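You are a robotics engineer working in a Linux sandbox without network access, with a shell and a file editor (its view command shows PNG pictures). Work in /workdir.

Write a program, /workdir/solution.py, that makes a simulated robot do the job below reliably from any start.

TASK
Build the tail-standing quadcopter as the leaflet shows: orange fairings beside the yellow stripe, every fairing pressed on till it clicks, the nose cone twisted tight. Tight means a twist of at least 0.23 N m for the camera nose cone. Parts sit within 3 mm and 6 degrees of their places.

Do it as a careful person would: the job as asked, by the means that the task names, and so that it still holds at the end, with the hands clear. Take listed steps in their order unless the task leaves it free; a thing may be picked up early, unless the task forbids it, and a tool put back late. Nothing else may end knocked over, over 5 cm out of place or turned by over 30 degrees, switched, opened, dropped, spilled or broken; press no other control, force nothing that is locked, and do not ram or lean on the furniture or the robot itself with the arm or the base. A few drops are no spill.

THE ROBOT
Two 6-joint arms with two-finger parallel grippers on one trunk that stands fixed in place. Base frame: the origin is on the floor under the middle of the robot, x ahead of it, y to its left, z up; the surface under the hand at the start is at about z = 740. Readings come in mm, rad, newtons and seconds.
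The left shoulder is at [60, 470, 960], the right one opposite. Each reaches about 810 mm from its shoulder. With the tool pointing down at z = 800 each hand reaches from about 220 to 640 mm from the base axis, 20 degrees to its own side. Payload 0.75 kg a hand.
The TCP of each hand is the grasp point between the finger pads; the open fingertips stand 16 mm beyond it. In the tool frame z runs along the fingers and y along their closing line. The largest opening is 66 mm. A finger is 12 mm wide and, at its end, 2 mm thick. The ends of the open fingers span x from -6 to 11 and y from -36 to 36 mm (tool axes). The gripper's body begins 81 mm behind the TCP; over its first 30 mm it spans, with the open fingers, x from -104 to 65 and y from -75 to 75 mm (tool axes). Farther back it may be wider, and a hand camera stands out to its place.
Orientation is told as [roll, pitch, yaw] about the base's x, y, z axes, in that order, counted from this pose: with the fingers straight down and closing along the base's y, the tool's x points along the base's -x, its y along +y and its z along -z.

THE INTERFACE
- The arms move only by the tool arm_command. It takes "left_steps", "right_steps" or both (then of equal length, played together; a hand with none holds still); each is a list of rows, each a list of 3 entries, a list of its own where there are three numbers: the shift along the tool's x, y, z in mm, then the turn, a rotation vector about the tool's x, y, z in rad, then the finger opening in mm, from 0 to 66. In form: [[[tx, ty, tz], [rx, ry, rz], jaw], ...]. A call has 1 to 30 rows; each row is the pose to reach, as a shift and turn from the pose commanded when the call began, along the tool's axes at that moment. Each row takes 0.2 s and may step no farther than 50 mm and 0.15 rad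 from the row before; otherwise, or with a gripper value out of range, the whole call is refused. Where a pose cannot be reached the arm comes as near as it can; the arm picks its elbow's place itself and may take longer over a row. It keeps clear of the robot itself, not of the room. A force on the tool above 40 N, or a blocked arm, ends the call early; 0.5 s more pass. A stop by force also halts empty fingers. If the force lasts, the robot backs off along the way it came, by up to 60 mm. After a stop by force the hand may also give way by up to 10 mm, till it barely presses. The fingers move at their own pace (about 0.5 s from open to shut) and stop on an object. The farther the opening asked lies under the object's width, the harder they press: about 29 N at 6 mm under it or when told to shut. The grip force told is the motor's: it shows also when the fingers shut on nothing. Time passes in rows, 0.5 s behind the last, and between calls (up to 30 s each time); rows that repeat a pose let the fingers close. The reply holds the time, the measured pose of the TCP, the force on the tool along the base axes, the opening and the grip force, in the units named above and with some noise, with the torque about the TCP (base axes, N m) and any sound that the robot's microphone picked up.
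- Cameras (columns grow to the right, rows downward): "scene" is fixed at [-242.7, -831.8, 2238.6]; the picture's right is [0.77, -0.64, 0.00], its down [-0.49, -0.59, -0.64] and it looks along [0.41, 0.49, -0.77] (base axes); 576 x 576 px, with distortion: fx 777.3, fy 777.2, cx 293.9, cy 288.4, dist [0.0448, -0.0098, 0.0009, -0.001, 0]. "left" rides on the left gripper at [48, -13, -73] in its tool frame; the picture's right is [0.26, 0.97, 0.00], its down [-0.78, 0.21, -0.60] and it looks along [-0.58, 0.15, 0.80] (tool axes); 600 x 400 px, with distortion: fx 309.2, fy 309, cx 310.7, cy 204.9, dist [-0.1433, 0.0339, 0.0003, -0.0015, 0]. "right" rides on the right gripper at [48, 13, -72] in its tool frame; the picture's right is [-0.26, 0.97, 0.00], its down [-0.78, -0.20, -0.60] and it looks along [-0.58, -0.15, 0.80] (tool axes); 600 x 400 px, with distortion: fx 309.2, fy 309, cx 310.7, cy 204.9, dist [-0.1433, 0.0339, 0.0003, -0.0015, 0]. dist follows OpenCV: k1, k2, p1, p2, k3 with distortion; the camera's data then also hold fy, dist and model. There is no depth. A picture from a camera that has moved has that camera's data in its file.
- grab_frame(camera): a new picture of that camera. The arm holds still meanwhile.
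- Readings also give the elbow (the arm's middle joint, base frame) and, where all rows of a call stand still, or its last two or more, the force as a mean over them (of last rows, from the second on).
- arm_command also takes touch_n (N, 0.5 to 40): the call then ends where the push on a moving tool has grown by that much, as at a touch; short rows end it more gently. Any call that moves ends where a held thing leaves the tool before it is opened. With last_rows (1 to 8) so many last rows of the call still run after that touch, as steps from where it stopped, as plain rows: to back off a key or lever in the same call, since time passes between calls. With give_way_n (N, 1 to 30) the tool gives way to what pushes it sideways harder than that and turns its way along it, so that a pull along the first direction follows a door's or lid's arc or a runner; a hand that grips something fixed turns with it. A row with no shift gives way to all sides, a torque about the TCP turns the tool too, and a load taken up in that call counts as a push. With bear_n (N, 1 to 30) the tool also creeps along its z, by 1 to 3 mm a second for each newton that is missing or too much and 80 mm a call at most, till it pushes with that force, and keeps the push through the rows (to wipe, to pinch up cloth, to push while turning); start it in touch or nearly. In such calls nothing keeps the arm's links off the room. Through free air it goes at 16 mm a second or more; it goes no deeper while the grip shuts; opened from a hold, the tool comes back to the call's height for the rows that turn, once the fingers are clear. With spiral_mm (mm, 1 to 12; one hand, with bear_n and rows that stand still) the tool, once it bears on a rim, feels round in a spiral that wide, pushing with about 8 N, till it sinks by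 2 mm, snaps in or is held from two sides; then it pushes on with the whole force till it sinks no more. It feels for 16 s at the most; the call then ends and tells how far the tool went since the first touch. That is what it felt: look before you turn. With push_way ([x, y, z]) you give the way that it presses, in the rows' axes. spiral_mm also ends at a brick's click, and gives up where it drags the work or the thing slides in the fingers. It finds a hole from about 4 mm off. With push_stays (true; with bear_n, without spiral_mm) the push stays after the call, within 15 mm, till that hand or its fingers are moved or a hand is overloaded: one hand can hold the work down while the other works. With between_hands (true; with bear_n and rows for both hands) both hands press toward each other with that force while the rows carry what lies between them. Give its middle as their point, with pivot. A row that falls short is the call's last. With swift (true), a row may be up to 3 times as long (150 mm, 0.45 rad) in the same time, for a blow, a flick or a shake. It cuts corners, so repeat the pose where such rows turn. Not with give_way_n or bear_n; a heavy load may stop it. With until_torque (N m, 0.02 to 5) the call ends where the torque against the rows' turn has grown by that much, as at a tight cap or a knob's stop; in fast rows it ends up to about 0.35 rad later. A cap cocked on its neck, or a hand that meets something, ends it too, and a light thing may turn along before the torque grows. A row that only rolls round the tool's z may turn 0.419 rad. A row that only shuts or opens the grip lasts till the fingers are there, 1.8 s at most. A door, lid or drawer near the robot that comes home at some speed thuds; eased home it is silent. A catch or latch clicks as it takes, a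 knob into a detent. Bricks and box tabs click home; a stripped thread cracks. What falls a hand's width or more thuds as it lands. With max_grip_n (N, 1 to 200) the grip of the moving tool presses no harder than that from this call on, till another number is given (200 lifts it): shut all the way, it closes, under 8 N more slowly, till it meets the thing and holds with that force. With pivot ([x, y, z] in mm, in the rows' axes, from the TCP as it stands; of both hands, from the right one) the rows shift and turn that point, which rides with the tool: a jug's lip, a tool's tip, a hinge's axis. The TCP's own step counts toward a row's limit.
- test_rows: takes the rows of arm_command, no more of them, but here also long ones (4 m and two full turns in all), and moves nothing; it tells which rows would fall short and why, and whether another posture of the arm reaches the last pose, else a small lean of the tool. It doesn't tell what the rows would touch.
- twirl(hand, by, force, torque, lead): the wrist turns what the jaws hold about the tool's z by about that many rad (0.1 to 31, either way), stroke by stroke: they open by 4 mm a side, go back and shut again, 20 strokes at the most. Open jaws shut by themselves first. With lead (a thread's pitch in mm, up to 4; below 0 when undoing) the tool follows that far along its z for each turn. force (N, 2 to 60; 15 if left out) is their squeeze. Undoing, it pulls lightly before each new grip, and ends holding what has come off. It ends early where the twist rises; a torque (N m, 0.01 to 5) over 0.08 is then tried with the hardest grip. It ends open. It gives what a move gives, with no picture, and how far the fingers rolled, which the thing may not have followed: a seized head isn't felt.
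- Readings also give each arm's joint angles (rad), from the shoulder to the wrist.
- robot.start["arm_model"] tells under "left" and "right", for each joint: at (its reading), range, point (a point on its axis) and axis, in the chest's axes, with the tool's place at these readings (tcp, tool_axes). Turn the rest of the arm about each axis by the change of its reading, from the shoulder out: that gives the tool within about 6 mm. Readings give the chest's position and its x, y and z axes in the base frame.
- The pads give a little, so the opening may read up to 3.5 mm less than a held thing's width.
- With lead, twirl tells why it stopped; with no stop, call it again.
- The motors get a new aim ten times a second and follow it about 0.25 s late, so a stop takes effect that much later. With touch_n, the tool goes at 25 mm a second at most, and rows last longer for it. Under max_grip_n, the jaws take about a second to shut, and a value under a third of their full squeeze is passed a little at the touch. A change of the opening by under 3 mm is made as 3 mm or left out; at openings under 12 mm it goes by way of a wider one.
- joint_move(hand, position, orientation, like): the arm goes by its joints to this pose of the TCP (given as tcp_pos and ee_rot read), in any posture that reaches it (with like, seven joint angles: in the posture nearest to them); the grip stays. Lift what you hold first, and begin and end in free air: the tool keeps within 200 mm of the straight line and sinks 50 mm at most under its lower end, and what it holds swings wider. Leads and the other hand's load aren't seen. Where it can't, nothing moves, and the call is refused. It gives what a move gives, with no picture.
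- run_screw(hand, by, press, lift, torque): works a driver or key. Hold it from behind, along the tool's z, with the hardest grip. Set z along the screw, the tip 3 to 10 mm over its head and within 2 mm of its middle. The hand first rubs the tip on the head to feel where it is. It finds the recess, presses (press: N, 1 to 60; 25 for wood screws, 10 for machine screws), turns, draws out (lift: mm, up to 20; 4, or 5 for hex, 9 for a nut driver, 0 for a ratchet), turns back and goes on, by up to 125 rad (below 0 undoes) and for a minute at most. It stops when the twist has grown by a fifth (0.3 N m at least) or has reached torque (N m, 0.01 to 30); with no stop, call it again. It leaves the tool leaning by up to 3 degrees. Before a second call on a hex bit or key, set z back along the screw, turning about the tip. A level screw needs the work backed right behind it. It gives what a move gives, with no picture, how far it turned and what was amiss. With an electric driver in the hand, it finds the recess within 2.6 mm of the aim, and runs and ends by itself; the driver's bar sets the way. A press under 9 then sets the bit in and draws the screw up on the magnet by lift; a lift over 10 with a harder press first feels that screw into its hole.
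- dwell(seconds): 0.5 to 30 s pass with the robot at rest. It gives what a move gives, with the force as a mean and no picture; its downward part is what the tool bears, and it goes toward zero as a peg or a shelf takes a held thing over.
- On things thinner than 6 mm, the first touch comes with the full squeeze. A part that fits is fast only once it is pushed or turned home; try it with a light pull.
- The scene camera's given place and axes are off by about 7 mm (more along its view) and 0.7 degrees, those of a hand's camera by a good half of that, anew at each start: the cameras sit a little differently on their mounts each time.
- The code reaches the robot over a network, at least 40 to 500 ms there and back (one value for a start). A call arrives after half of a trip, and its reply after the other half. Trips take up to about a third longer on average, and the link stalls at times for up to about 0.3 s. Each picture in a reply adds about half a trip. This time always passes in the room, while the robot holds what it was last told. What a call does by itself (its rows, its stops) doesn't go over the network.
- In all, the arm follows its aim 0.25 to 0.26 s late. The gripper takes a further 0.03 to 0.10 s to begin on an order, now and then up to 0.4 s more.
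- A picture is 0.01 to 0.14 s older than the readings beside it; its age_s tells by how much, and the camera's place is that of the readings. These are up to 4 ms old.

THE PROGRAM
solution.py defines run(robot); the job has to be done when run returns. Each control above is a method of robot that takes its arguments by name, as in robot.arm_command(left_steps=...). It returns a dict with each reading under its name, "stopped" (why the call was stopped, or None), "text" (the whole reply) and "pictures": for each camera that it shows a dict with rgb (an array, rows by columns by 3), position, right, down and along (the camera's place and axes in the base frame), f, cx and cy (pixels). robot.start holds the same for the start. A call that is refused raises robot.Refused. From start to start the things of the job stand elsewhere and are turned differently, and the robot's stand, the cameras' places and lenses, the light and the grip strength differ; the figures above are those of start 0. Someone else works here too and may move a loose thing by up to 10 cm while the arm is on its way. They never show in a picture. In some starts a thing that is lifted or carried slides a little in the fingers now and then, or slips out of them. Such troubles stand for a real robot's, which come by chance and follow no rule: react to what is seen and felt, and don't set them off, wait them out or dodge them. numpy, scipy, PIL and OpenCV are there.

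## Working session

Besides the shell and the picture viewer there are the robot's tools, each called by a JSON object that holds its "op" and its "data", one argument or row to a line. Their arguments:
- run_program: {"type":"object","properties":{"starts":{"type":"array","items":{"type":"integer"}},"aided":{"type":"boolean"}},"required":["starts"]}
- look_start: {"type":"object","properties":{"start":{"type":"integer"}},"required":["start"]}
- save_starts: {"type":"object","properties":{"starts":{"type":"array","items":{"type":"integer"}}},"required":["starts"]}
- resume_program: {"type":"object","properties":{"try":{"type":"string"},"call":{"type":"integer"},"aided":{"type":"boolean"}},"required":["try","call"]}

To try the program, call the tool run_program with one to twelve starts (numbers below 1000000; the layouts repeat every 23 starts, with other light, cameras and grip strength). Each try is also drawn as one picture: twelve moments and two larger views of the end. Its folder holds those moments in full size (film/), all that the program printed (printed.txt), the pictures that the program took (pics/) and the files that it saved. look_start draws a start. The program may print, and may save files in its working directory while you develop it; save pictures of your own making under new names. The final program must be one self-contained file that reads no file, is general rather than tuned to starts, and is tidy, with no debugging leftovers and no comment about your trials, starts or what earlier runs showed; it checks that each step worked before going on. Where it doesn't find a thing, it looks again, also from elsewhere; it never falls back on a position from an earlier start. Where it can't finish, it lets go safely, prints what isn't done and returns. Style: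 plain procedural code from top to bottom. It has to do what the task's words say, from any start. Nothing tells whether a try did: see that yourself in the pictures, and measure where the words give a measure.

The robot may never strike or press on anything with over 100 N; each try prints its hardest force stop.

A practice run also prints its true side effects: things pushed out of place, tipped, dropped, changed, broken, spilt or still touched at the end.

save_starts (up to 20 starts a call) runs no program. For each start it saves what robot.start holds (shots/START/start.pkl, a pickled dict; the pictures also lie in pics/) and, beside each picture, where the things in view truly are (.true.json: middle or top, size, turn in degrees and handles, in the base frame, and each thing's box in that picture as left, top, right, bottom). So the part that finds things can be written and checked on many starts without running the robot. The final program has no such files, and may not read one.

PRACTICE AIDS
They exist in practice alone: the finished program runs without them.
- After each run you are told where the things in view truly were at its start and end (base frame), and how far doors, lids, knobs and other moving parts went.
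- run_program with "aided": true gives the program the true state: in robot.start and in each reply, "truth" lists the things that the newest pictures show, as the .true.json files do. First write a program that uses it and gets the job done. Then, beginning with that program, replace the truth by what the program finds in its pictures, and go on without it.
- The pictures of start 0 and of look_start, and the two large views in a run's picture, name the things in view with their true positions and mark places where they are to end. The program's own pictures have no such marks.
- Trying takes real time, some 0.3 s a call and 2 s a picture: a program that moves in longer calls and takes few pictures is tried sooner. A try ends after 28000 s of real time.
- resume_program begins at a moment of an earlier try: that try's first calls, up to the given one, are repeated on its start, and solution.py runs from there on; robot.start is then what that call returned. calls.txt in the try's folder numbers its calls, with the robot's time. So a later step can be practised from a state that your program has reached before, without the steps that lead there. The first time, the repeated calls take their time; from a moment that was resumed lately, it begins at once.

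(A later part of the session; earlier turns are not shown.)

{"op": "run_program", "data": {
  "starts": [219,220,221,222,223,224,225,226,228,230]
}}

```text
start 219: the program ran to its end; ended at 1174 s after 626 calls; force stops 0; side effects: none; picture: runs/046_start219/film.png
truly, at the start (base frame, mm): wing middle [486.0, 124.0, 772.0], turned 22.0 degrees; wing motor middle [375.0, -211.0, 771.0], turned 33.0 degrees; wing middle [549.0, 213.0, 772.0], turned -8.0 degrees; wing motor middle [404.0, -256.0, 771.0], turned 33.0 degrees; wing middle [532.0, 271.0, 772.0], turned -2.0 degrees; wing motor middle [434.0, -301.0, 771.0], turned 33.0 degrees; wing middle [491.0, 363.0, 772.0], turned -19.0 degrees; wing motor middle [464.0, -346.0, 771.0], turned 33.0 degrees; blue battery middle [644.0, -168.0, 777.0], turned -37.0 degrees; white fairing middle [572.0, -237.0, 761.0], turned 32.0 degrees; white fairing middle [702.0, -325.0, 761.0], turned 29.0 degrees; orange fairing middle [559.0, -118.0, 761.0], turned -15.0 degrees; orange fairing middle [568.0, -331.0, 761.0], turned -25.0 degrees; camera nose cone middle [745.0, -180.0, 778.0], turned -102.0 degrees; striped fuselage middle [525.0, 0.0, 812.0], turned -90.0 degrees; motor stand middle [419.0, -278.0, 759.0], turned -57.0 degrees
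truly, at the end (base frame, mm): wing middle [570.0, 44.0, 838.0], turned 45.0 degrees; wing motor middle [589.0, 63.0, 811.0], turned 9.0 degrees; wing middle [481.0, 45.0, 838.0], turned 134.0 degrees; wing motor middle [461.0, -63.0, 811.0], turned -25.0 degrees; wing middle [569.0, -44.0, 838.0], turned -45.0 degrees; wing motor middle [462.0, 64.0, 811.0], turned 12.0 degrees; wing middle [481.0, -44.0, 838.0], turned -135.0 degrees; white fairing middle [589.0, 63.0, 839.0], turned -14.0 degrees; white fairing middle [588.0, -64.0, 839.0], turned 60.0 degrees; orange fairing middle [463.0, 64.0, 839.0], turned -113.0 degrees; orange fairing middle [461.0, -63.0, 839.0], turned 72.0 degrees; camera nose cone middle [525.0, 0.0, 909.0], turned -90.0 degrees
The quadcopter is built.
real 1621 {'joint_move': 1, 'arm_command': 1293, 'grab_frame': 202, 'dwell': 21}
MB 156 cpu 94

start 220: the program ran to its end; ended at 1440 s after 800 calls; force stops 0; side effects: none; picture: runs/046_start220/film.png
truly, at the start (base frame, mm): wing middle [493.0, 153.0, 772.0], turned -12.0 degrees; wing motor middle [445.0, -209.0, 771.0], turned 17.0 degrees; wing middle [628.0, 124.0, 772.0], turned -31.0 degrees; wing motor middle [461.0, -261.0, 771.0], turned 17.0 degrees; wing middle [419.0, 246.0, 772.0], turned 18.0 degrees; wing motor middle [476.0, -312.0, 771.0], turned 17.0 degrees; wing middle [426.0, 380.0, 772.0], turned 2.0 degrees; blue battery middle [645.0, -152.0, 777.0], turned -73.0 degrees; white fairing middle [478.0, -132.0, 761.0], turned 23.0 degrees; white fairing middle [656.0, -367.0, 761.0], turned -23.0 degrees; orange fairing middle [577.0, -169.0, 761.0], turned 14.0 degrees; orange fairing middle [564.0, -297.0, 761.0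], turned 4.0 degrees; camera nose cone middle [639.0, -279.0, 778.0], turned -89.0 degrees; striped fuselage middle [525.0, 0.0, 812.0], turned -90.0 degrees; scrap tray middle [545.0, -980.0, 752.0], turned -90.0 degrees
truly, at the end (base frame, mm): wing middle [481.0, 45.0, 838.0], turned 134.0 degrees; wing motor middle [589.0, 63.0, 811.0], turned -133.0 degrees; wing middle [569.0, -44.0, 838.0], turned -45.0 degrees; wing middle [481.0, -44.0, 838.0], turned -135.0 degrees; wing middle [570.0, 44.0, 838.0], turned 45.0 degrees; white fairing middle [589.0, 63.0, 839.0], turned 38.0 degrees; white fairing middle [589.0, -64.0, 839.0], turned -1.0 degrees; orange fairing middle [461.0, -63.0, 839.0], turned 91.0 degrees; orange fairing middle [462.0, 64.0, 839.0], turned -93.0 degrees; camera nose cone middle [525.0, 0.0, 909.0], turned -91.0 degrees
The quadcopter is built.
real 2025 {'joint_move': 1, 'arm_command': 1660, 'grab_frame': 233, 'dwell': 22}
MB 154 cpu 98

start 221: the program ran to its end; ended at 1940 s after 866 calls; force stops 0; side effects: none; picture: runs/046_start221/film.png
truly, at the start (base frame, mm): wing middle [561.0, 143.0, 772.0], turned -37.0 degrees; wing motor middle [350.0, -181.0, 771.0], turned 16.0 degrees; wing middle [533.0, 235.0, 772.0], turned 3.0 degrees; wing motor middle [364.0, -233.0, 771.0], turned 16.0 degrees; wing middle [586.0, 304.0, 772.0], turned 1.0 degrees; wing motor middle [379.0, -285.0, 771.0], turned 16.0 degrees; wing middle [464.0, 321.0, 772.0], turned 32.0 degrees; wing motor middle [393.0, -337.0, 771.0], turned 16.0 degrees; blue battery middle [697.0, -188.0, 777.0], turned -61.0 degrees; white fairing middle [590.0, -225.0, 761.0], turned 7.0 degrees; white fairing middle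 [485.0, -330.0, 761.0], turned -18.0 degrees; orange fairing middle [525.0, -182.0, 761.0], turned 4.0 degrees; orange fairing middle [571.0, -326.0, 761.0], turned -30.0 degrees; camera nose cone middle [664.0, -285.0, 778.0], turned -120.0 degrees; motor stand middle [371.0, -259.0, 759.0], turned -74.0 degrees; striped fuselage middle [525.0, 0.0, 812.0], turned -90.0 degrees
truly, at the end (base frame, mm): wing middle [481.0, -44.0, 838.0], turned -135.0 degrees; wing middle [569.0, -44.0, 838.0], turned -45.0 degrees; wing middle [481.0, 44.0, 838.0], turned 135.0 degrees; wing middle [570.0, 44.0, 838.0], turned 45.0 degrees; white fairing middle [589.0, 63.0, 839.0], turned 150.0 degrees; white fairing middle [588.0, -64.0, 839.0], turned 139.0 degrees; orange fairing middle [462.0, 63.0, 839.0], turned -114.0 degrees; orange fairing middle [462.0, -64.0, 839.0], turned -60.0 degrees; camera nose cone middle [525.0, 0.0, 909.0], turned -94.0 degrees
The quadcopter is built.
real 2450 {'joint_move': 2, 'arm_command': 2032, 'grab_frame': 287, 'dwell': 28}
MB 154 cpu 91

start 222: the program ran to its end; ended at 1409 s after 756 calls; force stops 0; side effects: none; picture: runs/046_start222/film.png
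truly, at the start (base frame, mm): wing middle [435.0, 144.0, 772.0], turned 25.0 degrees; wing motor middle [336.0, -192.0, 771.0], turned 38.0 degrees; wing middle [479.0, 215.0, 772.0], turned 5.0 degrees; wing motor middle [369.0, -235.0, 771.0], turned 38.0 degrees; wing middle [434.0, 296.0, 772.0], turned -32.0 degrees; wing motor middle [401.0, -277.0, 771.0], turned 38.0 degrees; wing middle [463.0, 405.0, 772.0], turned -15.0 degrees; wing motor middle [434.0, -320.0, 771.0], turned 38.0 degrees; blue battery middle [638.0, -175.0, 777.0], turned -69.0 degrees; white fairing middle [654.0, -122.0, 761.0], turned 3.0 degrees; white fairing middle [639.0, -361.0, 761.0], turned 34.0 degrees; orange fairing middle [637.0, -53.0, 761.0], turned -34.0 degrees; orange fairing middle [573.0, -223.0, 761.0], turned 16.0 degrees; camera nose cone middle [688.0, -260.0, 778.0], turned -57.0 degrees; motor stand middle [385.0, -256.0, 759.0], turned -52.0 degrees; striped fuselage middle [525.0, 0.0, 812.0], turned -90.0 degrees
truly, at the end (base frame, mm): wing middle [570.0, 44.0, 838.0], turned 44.0 degrees; wing motor middle [589.0, 63.0, 811.0], turned 27.0 degrees; wing middle [569.0, -44.0, 838.0], turned -45.0 degrees; wing middle [481.0, 45.0, 838.0], turned 134.0 degrees; wing middle [481.0, -44.0, 838.0], turned -135.0 degrees; white fairing middle [589.0, -63.0, 839.0], turned 107.0 degrees; white fairing middle [589.0, 63.0, 839.0], turned 79.0 degrees; orange fairing middle [461.0, -63.0, 839.0], turned 165.0 degrees; orange fairing middle [462.0, 64.0, 839.0], turned 64.0 degrees; camera nose cone middle [525.0, 0.0, 909.0], turned -92.0 degrees
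The quadcopter is built.
real 1891 {'joint_move': 1, 'arm_command': 1502, 'grab_frame': 228, 'dwell': 23}
MB 155 cpu 124

start 223: the program ran to its end; ended at 15 s after 7 calls; force stops 0; side effects: none; picture: runs/046_start223/film.png
truly, at the start (base frame, mm): wing middle [420.0, 103.0, 772.0], turned -12.0 degrees; wing motor middle [428.0, -108.0, 771.0], turned 17.0 degrees; wing middle [552.0, 138.0, 772.0], turned -2.0 degrees; wing motor middle [443.0, -160.0, 771.0], turned 17.0 degrees; wing middle [503.0, 277.0, 772.0], turned -18.0 degrees; wing motor middle [459.0, -212.0, 771.0], turned 17.0 degrees; wing middle [498.0, 412.0, 772.0], turned -24.0 degrees; wing motor middle [475.0, -263.0, 771.0], turned 17.0 degrees; blue battery middle [638.0, -130.0, 777.0], turned -70.0 degrees; white fairing middle [650.0, -237.0, 761.0], turned 8.0 degrees; white fairing middle [579.0, -232.0, 761.0], turned -38.0 degrees; orange fairing middle [577.0, -146.0, 761.0], turned -3.0 degrees; orange fairing middle [587.0, -302.0, 761.0], turned 1.0 degrees; camera nose cone middle [753.0, -171.0, 778.0], turned -65.0 degrees; striped fuselage middle [525.0, 0.0, 812.0], turned -90.0 degrees; motor stand middle [451.0, -186.0, 759.0], turned -73.0 degrees
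truly, at the end (base frame, mm): wing middle [420.0, 103.0, 772.0], turned -12.0 degrees; wing motor middle [428.0, -108.0, 771.0], turned 17.0 degrees; wing middle [552.0, 138.0, 772.0], turned -2.0 degrees; wing motor middle [443.0, -160.0, 771.0], turned 17.0 degrees; wing middle [503.0, 277.0, 772.0], turned -18.0 degrees; wing motor middle [459.0, -212.0, 771.0], turned 17.0 degrees; wing middle [498.0, 412.0, 772.0], turned -24.0 degrees; wing motor middle [475.0, -263.0, 771.0], turned 17.0 degrees; blue battery middle [638.0, -130.0, 777.0], turned -70.0 degrees; white fairing middle [650.0, -237.0, 761.0], turned 8.0 degrees; white fairing middle [579.0, -232.0, 761.0], turned -38.0 degrees; orange fairing middle [577.0, -146.0, 761.0], turned -3.0 degrees; orange fairing middle [587.0, -302.0, 761.0], turned 1.0 degrees; camera nose cone middle [753.0, -171.0, 778.0], turned -65.0 degrees
Not done: the whole job, as the jig with the fuselage was not found
real 18 {'joint_move': 2, 'arm_command': 6, 'grab_frame': 5}
MB 127 cpu 3

start 224: the program ran to its end; ended at 1697 s after 767 calls; force stops 0; side effects: none; picture: runs/046_start224/film.png
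truly, at the start (base frame, mm): wing middle [490.0, 37.0, 772.0], turned 20.0 degrees; wing motor middle [385.0, -225.0, 771.0], turned 15.0 degrees; wing middle [528.0, 130.0, 772.0], turned -6.0 degrees; wing motor middle [399.0, -277.0, 771.0], turned 15.0 degrees; wing middle [420.0, 188.0, 772.0], turned -33.0 degrees; wing motor middle [413.0, -329.0, 771.0], turned 15.0 degrees; wing middle [472.0, 291.0, 772.0], turned -5.0 degrees; wing motor middle [427.0, -381.0, 771.0], turned 15.0 degrees; blue battery middle [666.0, -274.0, 777.0], turned -57.0 degrees; white fairing middle [660.0, -210.0, 761.0], turned -25.0 degrees; white fairing middle [635.0, -376.0, 761.0], turned 29.0 degrees; orange fairing middle [600.0, -277.0, 761.0], turned -23.0 degrees; orange fairing middle [529.0, -429.0, 761.0], turned 18.0 degrees; camera nose cone middle [756.0, -320.0, 778.0], turned -62.0 degrees; motor stand middle [406.0, -303.0, 759.0], turned -75.0 degrees; striped fuselage middle [525.0, -100.0, 812.0], turned -90.0 degrees
truly, at the end (base frame, mm): wing middle [569.0, -56.0, 838.0], turned 44.0 degrees; wing motor middle [588.0, -37.0, 811.0], turned -34.0 degrees; wing middle [569.0, -144.0, 838.0], turned -45.0 degrees; wing middle [481.0, -144.0, 838.0], turned -134.0 degrees; wing middle [481.0, -55.0, 838.0], turned 135.0 degrees; white fairing middle [589.0, -37.0, 839.0], turned 114.0 degrees; white fairing middle [588.0, -163.0, 839.0], turned 157.0 degrees; orange fairing middle [462.0, -164.0, 839.0], turned -52.0 degrees; orange fairing middle [462.0, -36.0, 839.0], turned -70.0 degrees; camera nose cone middle [525.0, -100.0, 909.0], turned -90.0 degrees
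The quadcopter is built.
real 2284 {'joint_move': 13, 'arm_command': 1844, 'grab_frame': 260, 'dwell': 24}
MB 151 cpu 131

start 225: the program ran to its end; ended at 1201 s after 656 calls; force stops 0; side effects: none; picture: runs/046_start225/film.png
truly, at the start (base frame, mm): wing middle [569.0, 132.0, 772.0], turned -36.0 degrees; wing motor middle [421.0, -115.0, 771.0], turned 25.0 degrees; wing middle [457.0, 219.0, 772.0], turned -16.0 degrees; wing motor middle [445.0, -163.0, 771.0], turned 25.0 degrees; wing middle [569.0, 292.0, 772.0], turned 17.0 degrees; wing motor middle [468.0, -212.0, 771.0], turned 25.0 degrees; wing middle [474.0, 384.0, 772.0], turned -2.0 degrees; wing motor middle [491.0, -261.0, 771.0], turned 25.0 degrees; blue battery middle [651.0, -208.0, 777.0], turned -18.0 degrees; white fairing middle [570.0, -242.0, 761.0], turned 14.0 degrees; white fairing middle [682.0, -346.0, 761.0], turned -31.0 degrees; orange fairing middle [617.0, -142.0, 761.0], turned -4.0 degrees; orange fairing middle [605.0, -318.0, 761.0], turned 22.0 degrees; camera nose cone middle [763.0, -230.0, 778.0], turned -97.0 degrees; motor stand middle [456.0, -188.0, 759.0], turned -65.0 degrees; striped fuselage middle [525.0, 0.0, 812.0], turned -90.0 degrees
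truly, at the end (base frame, mm): wing middle [480.0, 44.0, 838.0], turned 136.0 degrees; wing motor middle [589.0, 63.0, 811.0], turned -41.0 degrees; wing middle [569.0, 44.0, 838.0], turned 45.0 degrees; wing middle [568.0, -45.0, 838.0], turned -46.0 degrees; wing middle [480.0, -44.0, 838.0], turned -135.0 degrees; white fairing middle [589.0, 63.0, 839.0], turned 67.0 degrees; white fairing middle [588.0, -64.0, 839.0], turned -9.0 degrees; orange fairing middle [461.0, -64.0, 839.0], turned 18.0 degrees; orange fairing middle [461.0, 63.0, 839.0], turned -52.0 degrees; camera nose cone middle [525.0, 0.0, 909.0], turned -91.0 degrees
The quadcopter is built.
real 1636 {'joint_move': 1, 'arm_command': 1306, 'grab_frame': 211, 'dwell': 23}
MB 155 cpu 83

start 226: the program ran to its end; ended at 1326 s after 710 calls; force stops 0; side effects: none; picture: runs/046_start226/film.png
truly, at the start (base frame, mm): wing middle [540.0, 142.0, 772.0], turned -24.0 degrees; wing motor middle [472.0, -132.0, 771.0], turned -7.0 degrees; wing middle [432.0, 229.0, 772.0], turned 12.0 degrees; wing motor middle [465.0, -186.0, 771.0], turned -7.0 degrees; wing middle [567.0, 230.0, 772.0], turned 8.0 degrees; wing motor middle [458.0, -239.0, 771.0], turned -7.0 degrees; wing middle [667.0, 369.0, 772.0], turned -7.0 degrees; wing motor middle [451.0, -293.0, 771.0], turned -7.0 degrees; blue battery middle [690.0, -186.0, 777.0], turned -17.0 degrees; white fairing middle [581.0, -235.0, 761.0], turned 30.0 degrees; white fairing middle [707.0, -354.0, 761.0], turned -6.0 degrees; orange fairing middle [577.0, -131.0, 761.0], turned 2.0 degrees; orange fairing middle [565.0, -333.0, 761.0], turned 27.0 degrees; camera nose cone middle [736.0, -257.0, 778.0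], turned -90.0 degrees; striped fuselage middle [525.0, 0.0, 812.0], turned -90.0 degrees; motor stand middle [461.0, -213.0, 759.0], turned -97.0 degrees
truly, at the end (base frame, mm): wing middle [481.0, 44.0, 838.0], turned 135.0 degrees; wing middle [569.0, -44.0, 838.0], turned -44.0 degrees; wing middle [570.0, 44.0, 838.0], turned 44.0 degrees; wing motor middle [589.0, 63.0, 811.0], turned -130.0 degrees; wing middle [481.0, -44.0, 838.0], turned -135.0 degrees; white fairing middle [589.0, 63.0, 839.0], turned 59.0 degrees; white fairing middle [589.0, -63.0, 839.0], turned 122.0 degrees; orange fairing middle [462.0, 64.0, 839.0], turned -78.0 degrees; orange fairing middle [461.0, -63.0, 839.0], turned 124.0 degrees; camera nose cone middle [525.0, 0.0, 909.0], turned -91.0 degrees
The quadcopter is built.
real 1776 {'joint_move': 1, 'arm_command': 1465, 'grab_frame': 205, 'dwell': 19}
MB 152 cpu 77

start 228: the program ran to its end; ended at 1368 s after 607 calls; force stops 0; side effects: none; picture: runs/046_start228/film.png
truly, at the start (base frame, mm): wing middle [426.0, 155.0, 772.0], turned -8.0 degrees; wing motor middle [461.0, -124.0, 771.0], turned -32.0 degrees; wing middle [586.0, 194.0, 772.0], turned 8.0 degrees; wing motor middle [433.0, -169.0, 771.0], turned -32.0 degrees; wing middle [455.0, 233.0, 772.0], turned 17.0 degrees; wing motor middle [404.0, -215.0, 771.0], turned -32.0 degrees; wing middle [438.0, 386.0, 772.0], turned 36.0 degrees; wing motor middle [376.0, -261.0, 771.0], turned -32.0 degrees; blue battery middle [692.0, -82.0, 777.0], turned -24.0 degrees; white fairing middle [538.0, -230.0, 761.0], turned -11.0 degrees; white fairing middle [553.0, -390.0, 761.0], turned 6.0 degrees; orange fairing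 middle [565.0, -163.0, 761.0], turned 23.0 degrees; orange fairing middle [477.0, -346.0, 761.0], turned 4.0 degrees; camera nose cone middle [661.0, -254.0, 778.0], turned -75.0 degrees; motor stand middle [419.0, -192.0, 759.0], turned -122.0 degrees; striped fuselage middle [525.0, 0.0, 812.0], turned -90.0 degrees
truly, at the end (base frame, mm): wing middle [481.0, -44.0, 838.0], turned -135.0 degrees; wing motor middle [588.0, -63.0, 811.0], turned 33.0 degrees; wing middle [569.0, -44.0, 838.0], turned -45.0 degrees; wing motor middle [589.0, 63.0, 811.0], turned -53.0 degrees; wing middle [481.0, 45.0, 838.0], turned 135.0 degrees; wing motor middle [461.0, 64.0, 811.0], turned -3.0 degrees; wing middle [569.0, 44.0, 838.0], turned 45.0 degrees; wing motor middle [462.0, -64.0, 811.0], turned -90.0 degrees; white fairing middle [588.0, -64.0, 839.0], turned -25.0 degrees; white fairing middle [589.0, 63.0, 839.0], turned 52.0 degrees; orange fairing middle [461.0, 64.0, 839.0], turned -59.0 degrees; orange fairing middle [461.0, -63.0, 839.0], turned 94.0 degrees; camera nose cone middle [525.0, 0.0, 909.0], turned -89.0 degrees
The quadcopter is built.
real 1742 {'joint_move': 2, 'arm_command': 1373, 'grab_frame': 248, 'dwell': 25}
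MB 155 cpu 85

start 230: the program ran to its end; ended at 1171 s after 628 calls; force stops 0; side effects: none; picture: runs/046_start230/film.png
truly, at the start (base frame, mm): wing middle [564.0, 131.0, 772.0], turned 19.0 degrees; wing motor middle [451.0, -175.0, 771.0], turned -38.0 degrees; wing middle [473.0, 229.0, 772.0], turned -7.0 degrees; wing motor middle [418.0, -218.0, 771.0], turned -38.0 degrees; wing middle [404.0, 320.0, 772.0], turned -17.0 degrees; wing motor middle [385.0, -260.0, 771.0], turned -38.0 degrees; wing middle [532.0, 406.0, 772.0], turned -8.0 degrees; wing motor middle [352.0, -303.0, 771.0], turned -38.0 degrees; blue battery middle [682.0, -196.0, 777.0], turned -67.0 degrees; white fairing middle [612.0, -233.0, 761.0], turned 1.0 degrees; white fairing middle [625.0, -387.0, 761.0], turned -30.0 degrees; orange fairing middle [551.0, -174.0, 761.0], turned 14.0 degrees; orange fairing middle [546.0, -271.0, 761.0], turned 6.0 degrees; camera nose cone middle [686.0, -299.0, 778.0], turned -77.0 degrees; motor stand middle [402.0, -239.0, 759.0], turned -128.0 degrees; striped fuselage middle [525.0, 0.0, 812.0], turned -90.0 degrees
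truly, at the end (base frame, mm): wing middle [480.0, -44.0, 838.0], turned -135.0 degrees; wing motor middle [588.0, 64.0, 811.0], turned -76.0 degrees; wing middle [569.0, -44.0, 838.0], turned -45.0 degrees; wing middle [569.0, 44.0, 838.0], turned 46.0 degrees; wing motor middle [462.0, 64.0, 811.0], turned -9.0 degrees; wing middle [481.0, 45.0, 838.0], turned 134.0 degrees; wing motor middle [461.0, -63.0, 811.0], turned 36.0 degrees; white fairing middle [589.0, -63.0, 839.0], turned 38.0 degrees; white fairing middle [588.0, 64.0, 839.0], turned 17.0 degrees; orange fairing middle [461.0, -63.0, 839.0], turned -40.0 degrees; orange fairing middle [462.0, 64.0, 839.0], turned -100.0 degrees; camera nose cone middle [525.0, 0.0, 909.0], turned -89.0 degrees
The quadcopter is built.
real 1594 {'joint_move': 1, 'arm_command': 1298, 'grab_frame': 195, 'dwell': 19}
MB 154 cpu 73
```

```bash
cd /workdir; ./nt.sh 046_start223; cat src/watch.py; ls
```

```text
# ---------------------------------------------------------------- keeping track of things

def rest_of(thing):
    return max(KINDS[thing['kind']]['rests'], key=lambda rest: rest[2, :3] @ thing['T'][2, :3])


def flattened(thing):
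    """A thing's pose, put back on the table's level."""
    level = levelled(thing['T'] @ inv(rest_of(thing)))
    level[2, 3] = world['jig'][2, 3]
    return level @ rest_of(thing)


def motors_on_stand():
    return [thing for thing in things_of('motor') if thing['seat'] and thing['seat'][0] == 'stand']


def fits(fit):
    return fit['share'] > 0.3 and fit['colour'] > 0.4 and fit['share'] + fit['colour'] > 1.05


def shifts_within(reach):
    return np.array(list(itertools.product(range(-reach, reach + 1), range(-reach, reach + 1), (-1.2, 0, 1.2))))


def measure_loose(view, thing, others):
    """The best fit of a thing on the table at or near its known pose; lettering and shadows make for false fits nearby."""
    kind, shape, T = thing['kind'], KINDS[thing['kind']]['shape'], flattened(thing)
    spin = 0.005 if kind == 'cone' and not is_lying(T) else 0.1
    fit = measure(view, kind, T, others, 4.0, spin)
    if fit['share'] > 0.7 or sharpness(view, T) < 0.7 or kind == 'leaflet':
        return fit
    angles = np.arange(-0.4, 0.41, 0.05) if kind in ('battery', 'wing') or is_lying(T) else [0]
    starts = scan(view, shape, [turned(T, angle, middle_of(shape)) for angle in angles], shifts_within(12), others)
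    return max([fit] + [measure(view, kind, start, others, 1.5, 0.4 * spin) for start in starts], key=evidence)


def recheck(view, thing):
    """Measure a thing on the table anew if the picture is clear enough for that, and forget it if it isn't there."""
    kind, others = thing['kind'], bodies_but(thing)
    pixels, shown = showing(view, KINDS[kind]['shape'], thing['T'], others)
    if shown < (0.6 if kind == 'leaflet' else 0.3) or sharpness(view, thing['T']) < 0.3:
        return
    clear = clarity(view, thing['T'], shown)
    gone = shown > 0.5 and colour_share(view, kind, pixels) < 0.2
    if clear > 0.6 * min(thing['clarity'], 1.0):
        fit = measure_loose(view, thing, others)
        note('recheck', kind, gap(fit['T'], thing['T'])[[0, 1, 2, 5]], clear, fit['share'], fit['colour'], shown)
        gone = not fits(fit) and (gone or (clear > 0.3 and (shown > 0.6 or fit['colour'] < 0.3)))
        if fits(fit):
            thing.update(T=fit['T'], seen_in=view['number'], fit=fit, clarity=clear)
            for motor in motors_on_stand() if kind == 'stand' else ():
                motor['T'] = seat_pose(motor['seat'])
    if gone:
        note('gone', kind, thing['T'][:3, 3], clear)
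        forget(thing, *(motors_on_stand() if kind == 'stand' else ()))


def reconsider(view, thing):
    """A thing whose edges fit poorly may have fallen over, and a fallen fairing is much like a standing one:
    take the pose that fits clearly better, if there is one."""
    old = thing['fit']
    doubtful = old['share'] < 0.6 or KINDS[thing['kind']]['shape'] is FAIRING
    fit = best_guess(view, thing['kind'], bodies_but(thing)) if doubtful else None
    if fit and np.linalg.norm((fit['T'] - thing['T'])[:2, 3]) < 90 and evidence(fit) > 1.25 * evidence(old) + 10:
        if fit['share'] + fit['colour'] > old['share'] + old['colour'] - 0.05:
            note('reconsidered', thing['kind'], gap(fit['T'], thing['T']))
            thing.update(T=fit['T'], fit=fit)


def facing(eye, T):
    """How squarely the lens of a cone at T is seen from a place."""
    lens = T @ LENS
    return unit(eye - lens[:3, 3]) @ lens[:3, 2]


def lens_roughness(view, detail, T, others):
    """The picture's detail where the lens of a cone at T would be, or nan where that can't be seen face on."""
    points = apply(T @ LENS, [(r * np.cos(a + r), r * np.sin(a + r), 0.3) for r in (1.5, 3.5, 5.5, 7) for a in np.arange(12) * np.pi / 6])
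    pixels = pixels_of(view, points)
    seen = in_picture(view, pixels) & ~hidden(points, view['T'][:3, 3], others)
    if facing(view['T'][:3, 3], T) < 0.62 or seen.mean() < 0.8:
        return np.nan
    return np.median(sample(detail, pixels[None, seen]))


def face_cone(view, cone):
    """Only its lens, the one rough spot on the smooth dome, tells how the cone is turned. Tells whether it was seen face on.

    A turn that was measured face on gives way to a poorer measurement only if the lens is seen not to be there."""
    others, scale, light = bodies_but(cone), sharpness(view, cone['T'] @ LENS), np.log(view['rgb'].mean(2) + 4)
    detail = np.abs(cv2.GaussianBlur(light, (0, 0), 0.7 * scale) - cv2.GaussianBlur(light, (0, 0), 1.6 * scale))
    poses = [cone['T'] @ pose(R=Rz(angle)) for angle in np.arange(60) * np.pi / 30]
    rough = np.array([lens_roughness(view, detail, T, others) for T in poses])
    seen, absent = (rough > 0.048).any(), rough[0] < 0.03
    if not (seen or absent):
        return False
    starts = (np.nanargmax(rough) + np.arange(-6, 7)) % 60 if seen else np.flatnonzero(np.isnan(rough))[::2]
    starts = [k for k in starts if not rough[k] < 0.6 * np.nanmax(rough)]
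    T = max((measure(view, 'cone', poses[k], others, 0.5, 0.1) for k in starts), key=evidence)['T']
    faced = seen and facing(view['T'][:3, 3], T) > 0.8
    if faced or absent or not cone['faced']:
        cone.update(T=T, faced=faced)
    note('lens', seen, np.degrees(bearing(T[:3, 0])), facing(view['T'][:3, 3], T))
    return faced


def is_cocked(T):
    return T[2, 2] < np.cos(0.06)


def measure_cone(view, T, others):
    """The best fit of the cone on its neck, turned as at T: upright or, if that is clearly better, cocked on the neck's rim."""
    upright = raised(world['fuselage'], SHOULDER_RING) @ pose(R=Rz(bearing((inv(world['fuselage']) @ T)[:3, 0])))
    best = max((measure(view, 'cone', raised(upright, height), others, 0.8, 0.005, 1.0) for height in (0.5, 2.5)), key=evidence)
    if best['share'] > 0.6:
        return best
    starts = [raised(upright, 4) @ pose(R=turn(Rz(heading)[:, 0] * 0.13)) for heading in np.arange(8) * np.pi / 4]
    fit = max((measure(view, 'cone', start, others, 1.5, 0.005, 1.5, 0.04) for start in starts + [T]), key=evidence)
    return fit if is_cocked(fit['T']) and fit['share'] > 0.45 and fit['count'] > 1.3 * best['count'] else best


def measure_seated(view, kind, seat, T, others):
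    """The best fit of a part in a seat: near T, swung as far as a wing's play allows, or as high as it may have stuck."""
    if kind == 'cone':
        return measure_cone(view, T, others)
    shift, spin = dict(slot=(0.5, 0.025), bay=(0.6, 0.02), stand=(2.0, 0)).get(seat[0], (1.5, 0))
    best = measure(view, kind, T, others, shift, spin, 1.0)
    for swing in np.arange(-0.09, 0.1, 0.03) if seat[0] == 'slot' else ():
        fit = measure(view, kind, turned(seat_pose(seat), swing), others, shift, spin, 1.0)
        if fit['count'] > 1.1 * best['count'] + 3:
            best = fit
    if seat[0] == 'stand' and best['share'] < 0.6:
        best = max([best] + [measure(view, kind, start, others, 1.5, 0, 1.0) for start in scan(view, MOTOR, [T], shifts_within(8), others)], key=evidence)
    for height in np.arange(4, SEATS[seat[0]][0] + 2, 4) if best['share'] < 0.6 else ():
        fit = measure(view, kind, raised(seat_pose(seat), height), others, shift, spin, 2.0)
        if fit['share'] > best['share'] + 0.15 and fit['count'] > best['count']:
            best = fit
    return best


def least_shown(kind):
    """How much of a seated part must show for it to be judged; motors and the battery are mostly sunk in their seats."""
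    return dict(motor=0.15, battery=0.12).get(kind, 0.3)


def is_home(thing):
    return not is_cocked(thing['T']) if thing['kind'] == 'cone' else gap(thing['T'], seat_pose(thing['seat']))[2] < 2


def remeasure(view, thing):
    """Measure a seated part anew. Tells whether it is there, or gives None if the picture can't tell."""
    others = bodies_but(thing)
    if showing(view, KINDS[thing['kind']]['shape'], thing['T'], others)[1] < least_shown(thing['kind']):
        return None
    fit = measure_seated(view, thing['kind'], thing['seat'], thing['T'], others)
    there = fit['share'] > 0.38 and (fits(fit) or fit['share'] > 0.6)
    if there:
        thing.update(T=fit['T'], seen_in=view['number'])
    return there


def remeasure_fuselage(view):
    """The fuselage has a little play in the jig, so its place is taken anew from every close picture."""
    guess = nudged(world['fuselage'], 0.3 * gap(world['jig'] @ pose(R=Rz(world['stripe'])), world['fuselage']))
    top = np.eye(6)
    top[:3, 3:] = np.cross([0, 0, FUSELAGE_TOP], np.eye(3)).T
    spread = top @ np.diag([0.5, 0.5, 0.25, 0.001, 0.001, 0.01]) ** 2 @ top.T
    fit = match(view, FUSELAGE, guess, spread, bodies_but(), (4, 3, 2, 1.5))
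    note('fuselage', apply(fit['T'], [0, 0, FUSELAGE_TOP]) - apply(world['jig'], [0, 0, FUSELAGE_TOP]), fit['share'], fit['count'])
    if fit['share'] > 0.5 and fit['count'] > 60:
        world['fuselage'] = fit['T']


def discover_seated(view, kind, seat):
    """Add the part that the picture shows in a seat that was thought to be empty, if there is one."""
    T, others = seat_pose(seat), bodies_but()
    if sharpness(view, T) > 0.8 and showing(view, KINDS[kind]['shape'], T, others)[1] > 1.6 * least_shown(kind):
        fit = measure_seated(view, kind, seat, T, others)
        if fit['share'] > 0.45 and (kind == 'motor' or fit['colour'] > 0.7):
            thing = add_thing(kind, fit['T'], seat)
            thing['done'] = seat[0] not in ('stand', 'cap') and is_home(thing)


def observe(view):
    """Bring the list of things up to date with a picture."""
    for thing in sorted(world['things'], key=lambda thing: -sharpness(view, thing['T'])):
        if thing['seat'] is None and (view['camera'] in HANDS or thing['clarity'] < 0.3):
            recheck(view, thing)
    for kind in list(KINDS)[1:]:
        for seat in vacant_seats(kind):
            if missing(kind) and (seat[0] == 'stand' or seat in world['entered']):
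                discover_seated(view, kind, seat)
        while missing(kind) and discover(view, kind):
            pass


def take_turn(hand):
    """Get the other arm out of the way."""
    return park(other(hand))


def outlooks(point, distance, hands, shape=None, T=None, others=()):
    """Postures from which a hand's camera sees a point, or the body around it: the easy and unhindered ones first."""
    solids, found = surroundings(), []
    for hand in hands:
        outward = bearing(point - arms[hand]['shoulder'])
        for swing, dip in itertools.product((0, -0.45, 0.45, -0.9, 0.9), (1.05, 0.85, 0.65, 0.45)):
            tool = viewpoint(hand, point, outward + swing, dip, distance)
            q = joints_for(hand, tool, 598.0)
            if q is not None and tool[2, 3] > world['jig'][2, 3] + 90:
                points = point[None] if shape is None else apply(T, shape['stuffing'][::5])
                blocked = hidden(points, (tool @ camera_mount(hand))[:3, 3], bodies_but() if shape is None else others).mean()
                cost = strain(q) + 3 * crowding(hand, q, 66, solids) + 5 * blocked + (dip - 0.85) ** 2 + 0.3 * swing ** 2
                if cost < np.inf:
                    found.append((cost + 1.0 * (hand != hands[0]), hand, q))
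    return [entry[1:] for entry in sorted(found, key=lambda entry: entry[0])]


def look_from(hand, q):
    """A picture from this posture with the fingers out of the way, or None."""
    if not arms[hand]['held']:
        arms[hand]['jaw'] = 66.0
    return look(hand) if take_turn(hand) and travel(hand, q) else None


def nearest_hands(point):
    return sorted(HANDS, key=lambda hand: np.linalg.norm(point - arms[hand]['shoulder']))


def look_over(point, distance=330.0, choice=0):
    """Look at a place on the table with the nearer hand, and note what is there."""
    found = outlooks(np.array([point[0], point[1], world['jig'][2, 3] + 20]), distance, nearest_hands(np.r_[point[:2], 0]))
    view = look_from(*found[choice % len(found)]) if found else None
    if view:
        observe(view)


def hints(kind):
    """Places at which the scene camera, with both arms out of the way, shows something like a thing of this kind."""
    if not (park('left') and park('right')):
        return []
    view, places = look('scene'), []
    observe(view)
    for _, T in search(view, kind, KINDS[kind]['rests'], bodies_but()) if missing(kind) else ():
        place = apply(T, middle_of(KINDS[kind]['shape']))
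        if all(np.linalg.norm(place - known) > 70 for known in places):
            places.append(place)
    return places[:3]


def seek(kind, near):
    """Look for the missing things of a kind: near a place, where the scene camera hints at them, and then all over the table."""
    places = sorted(itertools.product((350, 530, 700), range(-450, 451, 180)), key=lambda place: np.linalg.norm(near[:2] - place))
    if missing(kind):
        look_over(near, 250.0)
    hinted = hints(kind) if missing(kind) else []
    stops = [(place, 230.0, choice) for choice in (0, 5) for place in hinted] + [(near, 230.0, 5)]
    for stop in stops + [(place, 330.0, 0) for place in places] + [(place, 240.0, 6) for place in places]:
        if missing(kind):
            look_over(*stop)


def inspect(hand, thing, view):
    """The picture in which a seated part is found: this one or, if it leaves doubt, one from a better place. Else None."""
    if remeasure(view, thing):
        return view
    shape = KINDS[thing['kind']]['shape']
    middle = apply(thing['T'], middle_of(shape))
    for hand, q in outlooks(middle, 180.0, (hand, other(hand)), shape, thing['T'], bodies_but(thing))[:7:3]:
        view = look_from(hand, q)
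        if view and remeasure(view, thing):
            return view
    return None


def find_lens(cone):
    """Look at the seated cone from one side after another till its lens is seen face on. Tells whether it was."""
    found = outlooks(apply(cone['T'], middle_of(CONE)), 190.0, HANDS, CONE, cone['T'], bodies_but(cone))
    for _ in range(min(3, len(found))):
        square = [facing((tool_at(hand, q) @ camera_mount(hand))[:3, 3], cone['T']) for hand, q in found]
        view = look_from(*found.pop(np.argmax(np.minimum(square, 0.9))))
        if view and remeasure(view, cone) and face_cone(view, cone):
            return True
    return False


# ---------------------------------------------------------------- getting ready

def find_jig():
    """The jig as the scene camera shows it, with both arms out of the way."""
    for _ in range(3):
        view = look('scene')
        for score, T in search(view, 'jig', KINDS['jig']['rests'], [])[:2]:
            fit = max((measure(view, 'jig', T @ pose(R=Rz(yaw)), (), 5.0, 0.1) for yaw in np.arange(-3, 4) * np.pi / 14),
                      key=lambda fit: fit['count'])
            note('scene jig', fit['T'][:3, 3], bearing(fit['T'][:3, 0]), score, fit['share'])
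            if score > 0.4 and fit['share'] > 0.35:
                world['first_jig'] = world['jig'] = pose([*fit['T'][:2, 3], TABLE_HEIGHT], levelled(fit['T'])[:3, :3])
                world['spread'] = np.diag(np.r_[ARM_ERRORS, ARM_ERRORS, 15, 15, 3, 0.06] ** 2)
                observe(view)
                return True
    return False


def stripe_votes(view):
    """For each quarter turn of the fuselage, how well the picture shows the yellow stripe where it would then be."""
    votes = []
    for k in range(4):
        points = apply(world['jig'] @ pose(R=Rz(k * QUARTER_TURN)), [(-28.5, y, z) for y in (-3, 3) for z in range(76, 123, 5)])
        pixels = pixels_of(view, points)
        seen = pixels[in_picture(view, pixels) & ~hidden(points, view['T'][:3, 3], [(JIG, world['jig'])], 0.4)].round().astype(int)
        votes.append((2 * tints(view)['yellow'][seen[:, 1], seen[:, 0]] - 1).sum())
    return np.array(votes)


def learn_arm(hand):
    """Look at the jig from the postures that tell most about this arm's errors. Gives the votes for the stripe, or None."""
    tried, votes = [], []
    solids = surroundings()
    while len(votes) < 8 and len(tried) < 14:
        target = world['jig'][:3, 3] + [0, 0, 100]
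        outward, best = bearing(target - arms[hand]['shoulder']), (-np.inf,)
        choices = ((-0.8, -0.4, 0, 0.4, 0.8), (0.45, 0.7, 0.95), (190, 240), (-1.2, -0.6, 0, 0.6, 1.2))
        for choice in itertools.product(*choices if votes else ((0, -0.3, 0.3), (0.7, 0.9), (240, 290), (0,))):
            tool = viewpoint(hand, target, outward + choice[0], *choice[1:])
            q = joints_for(hand, tool, 595.0)
            if q is not None and choice not in tried and q[4] > 0.25 and tool[2, 3] > target[2] + 75:
                gain = np.linalg.slogdet(jig_spread(hand, q))[1] if votes else 0
                if gain > best[0] and gaps(balls_of(hand, q, 66), solids).min() > 25:
                    best = gain, choice, q
        if len(best) == 1:
            break
        tried.append(best[1])
        view = look_from(hand, best[2])
        if view and sight_jig(view):
            votes.append(stripe_votes(view))
    return np.sum(votes, 0) if len(votes) >= 5 else None


def get_ready(robot):
    """Find the jig, learn both arms' errors on it, and find the parts. Tells whether the work can begin."""
    begin(robot)
    for hand in HANDS:
        arms[hand]['rest'] = rest_posture(hand, np.array(robot.start['pictures']['scene']['position']))
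        drive(hand, [arms[hand]['q'] - [0, 0.15, 0, 0, 0, 0], arms[hand]['rest']])
    if not find_jig():
        return False
    votes = np.zeros(4)
    for hand in HANDS[::-1]:
        seen = learn_arm(hand)
        if seen is None:
            return False
        votes += seen
        side = np.sign(arms[hand]['shoulder'][1])
        for x, y in ((600, 130), (430, 200), (560, 350)):
            look_over((x, side * y))
    note('stripe', votes)
    world['stripe'] = votes.argmax() * QUARTER_TURN
    world['fuselage'] = world['jig'] @ pose(R=Rz(world['stripe']))
    world['ready'] = True
    for kind in list(KINDS)[1:]:
        seek(kind, (things_of('stand')[0]['T'] if kind == 'motor' and things_of('stand') else world['jig'])[:3, 3])
    return True
__pycache__
c1.py
calib.py
conef.pkl
cones.pkl
cr.py
crop.py
dev.py
dv.py
ed.py
edit1.py
edit10.py
edit11.py
edit12.py
edit13.py
edit14.py
edit15.py
edit16.py
edit2.py
edit3.py
edit4.py
edit5.py
edit6.py
edit7.py
edit8.py
edit9.py
fin.py
fitdims.py
g1.py
g2.py
g3.py
g4.py
h1.py
jig.pkl
jig2.pkl
jl.py
jq.py
k1.pkl
k1.py
k1.txt
k2.py
k3.py
k4.py
k5.pkl
k5.py
k6.py
lint.py
m1.py
m2.py
m3.py
m4.py
m5.py
m6.py
m7.py
masks0.pkl
mem.py
memlog.txt
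mk.sh
mont.py
nt.sh
ov.py
p1.py
p1a.txt
p1all.txt
p1b.txt
p2.py
p3.py
p4.py
p5.py
p6.py
p7.py
pics
q1.py
q10.py
q11.py
q12.py
q13.py
q14.py
q15.py
q16.py
q17.py
q18.py
q19.py
q2.py
q20.py
q21.py
q22.py
q23.py
q24.py
q25.py
q26.py
q27.py
q28.py
q29.py
q3.py
q30.py
q31.py
q32.py
q4.py
q5.py
q6.py
q7.py
q8.py
q9.py
r1.py
r2.py
r3.py
r4.py
r5.pkl
r5.py
runs
s1.py
s2.py
s3.py
s4.py
s5.py
shots
sl.py
solution.py
src
src_025
src_026
src_034
src_036
src_043
src_045
start0
t1.py
t2.py
t3.py
t30.py
t31.py
t4.py
t5.py
t6.py
t7.py
t7b.py
t_ed.py
tr.py
v
v1.py
v2.py
v3.py
v4.py
v5.py
w1.py
w2.py
```

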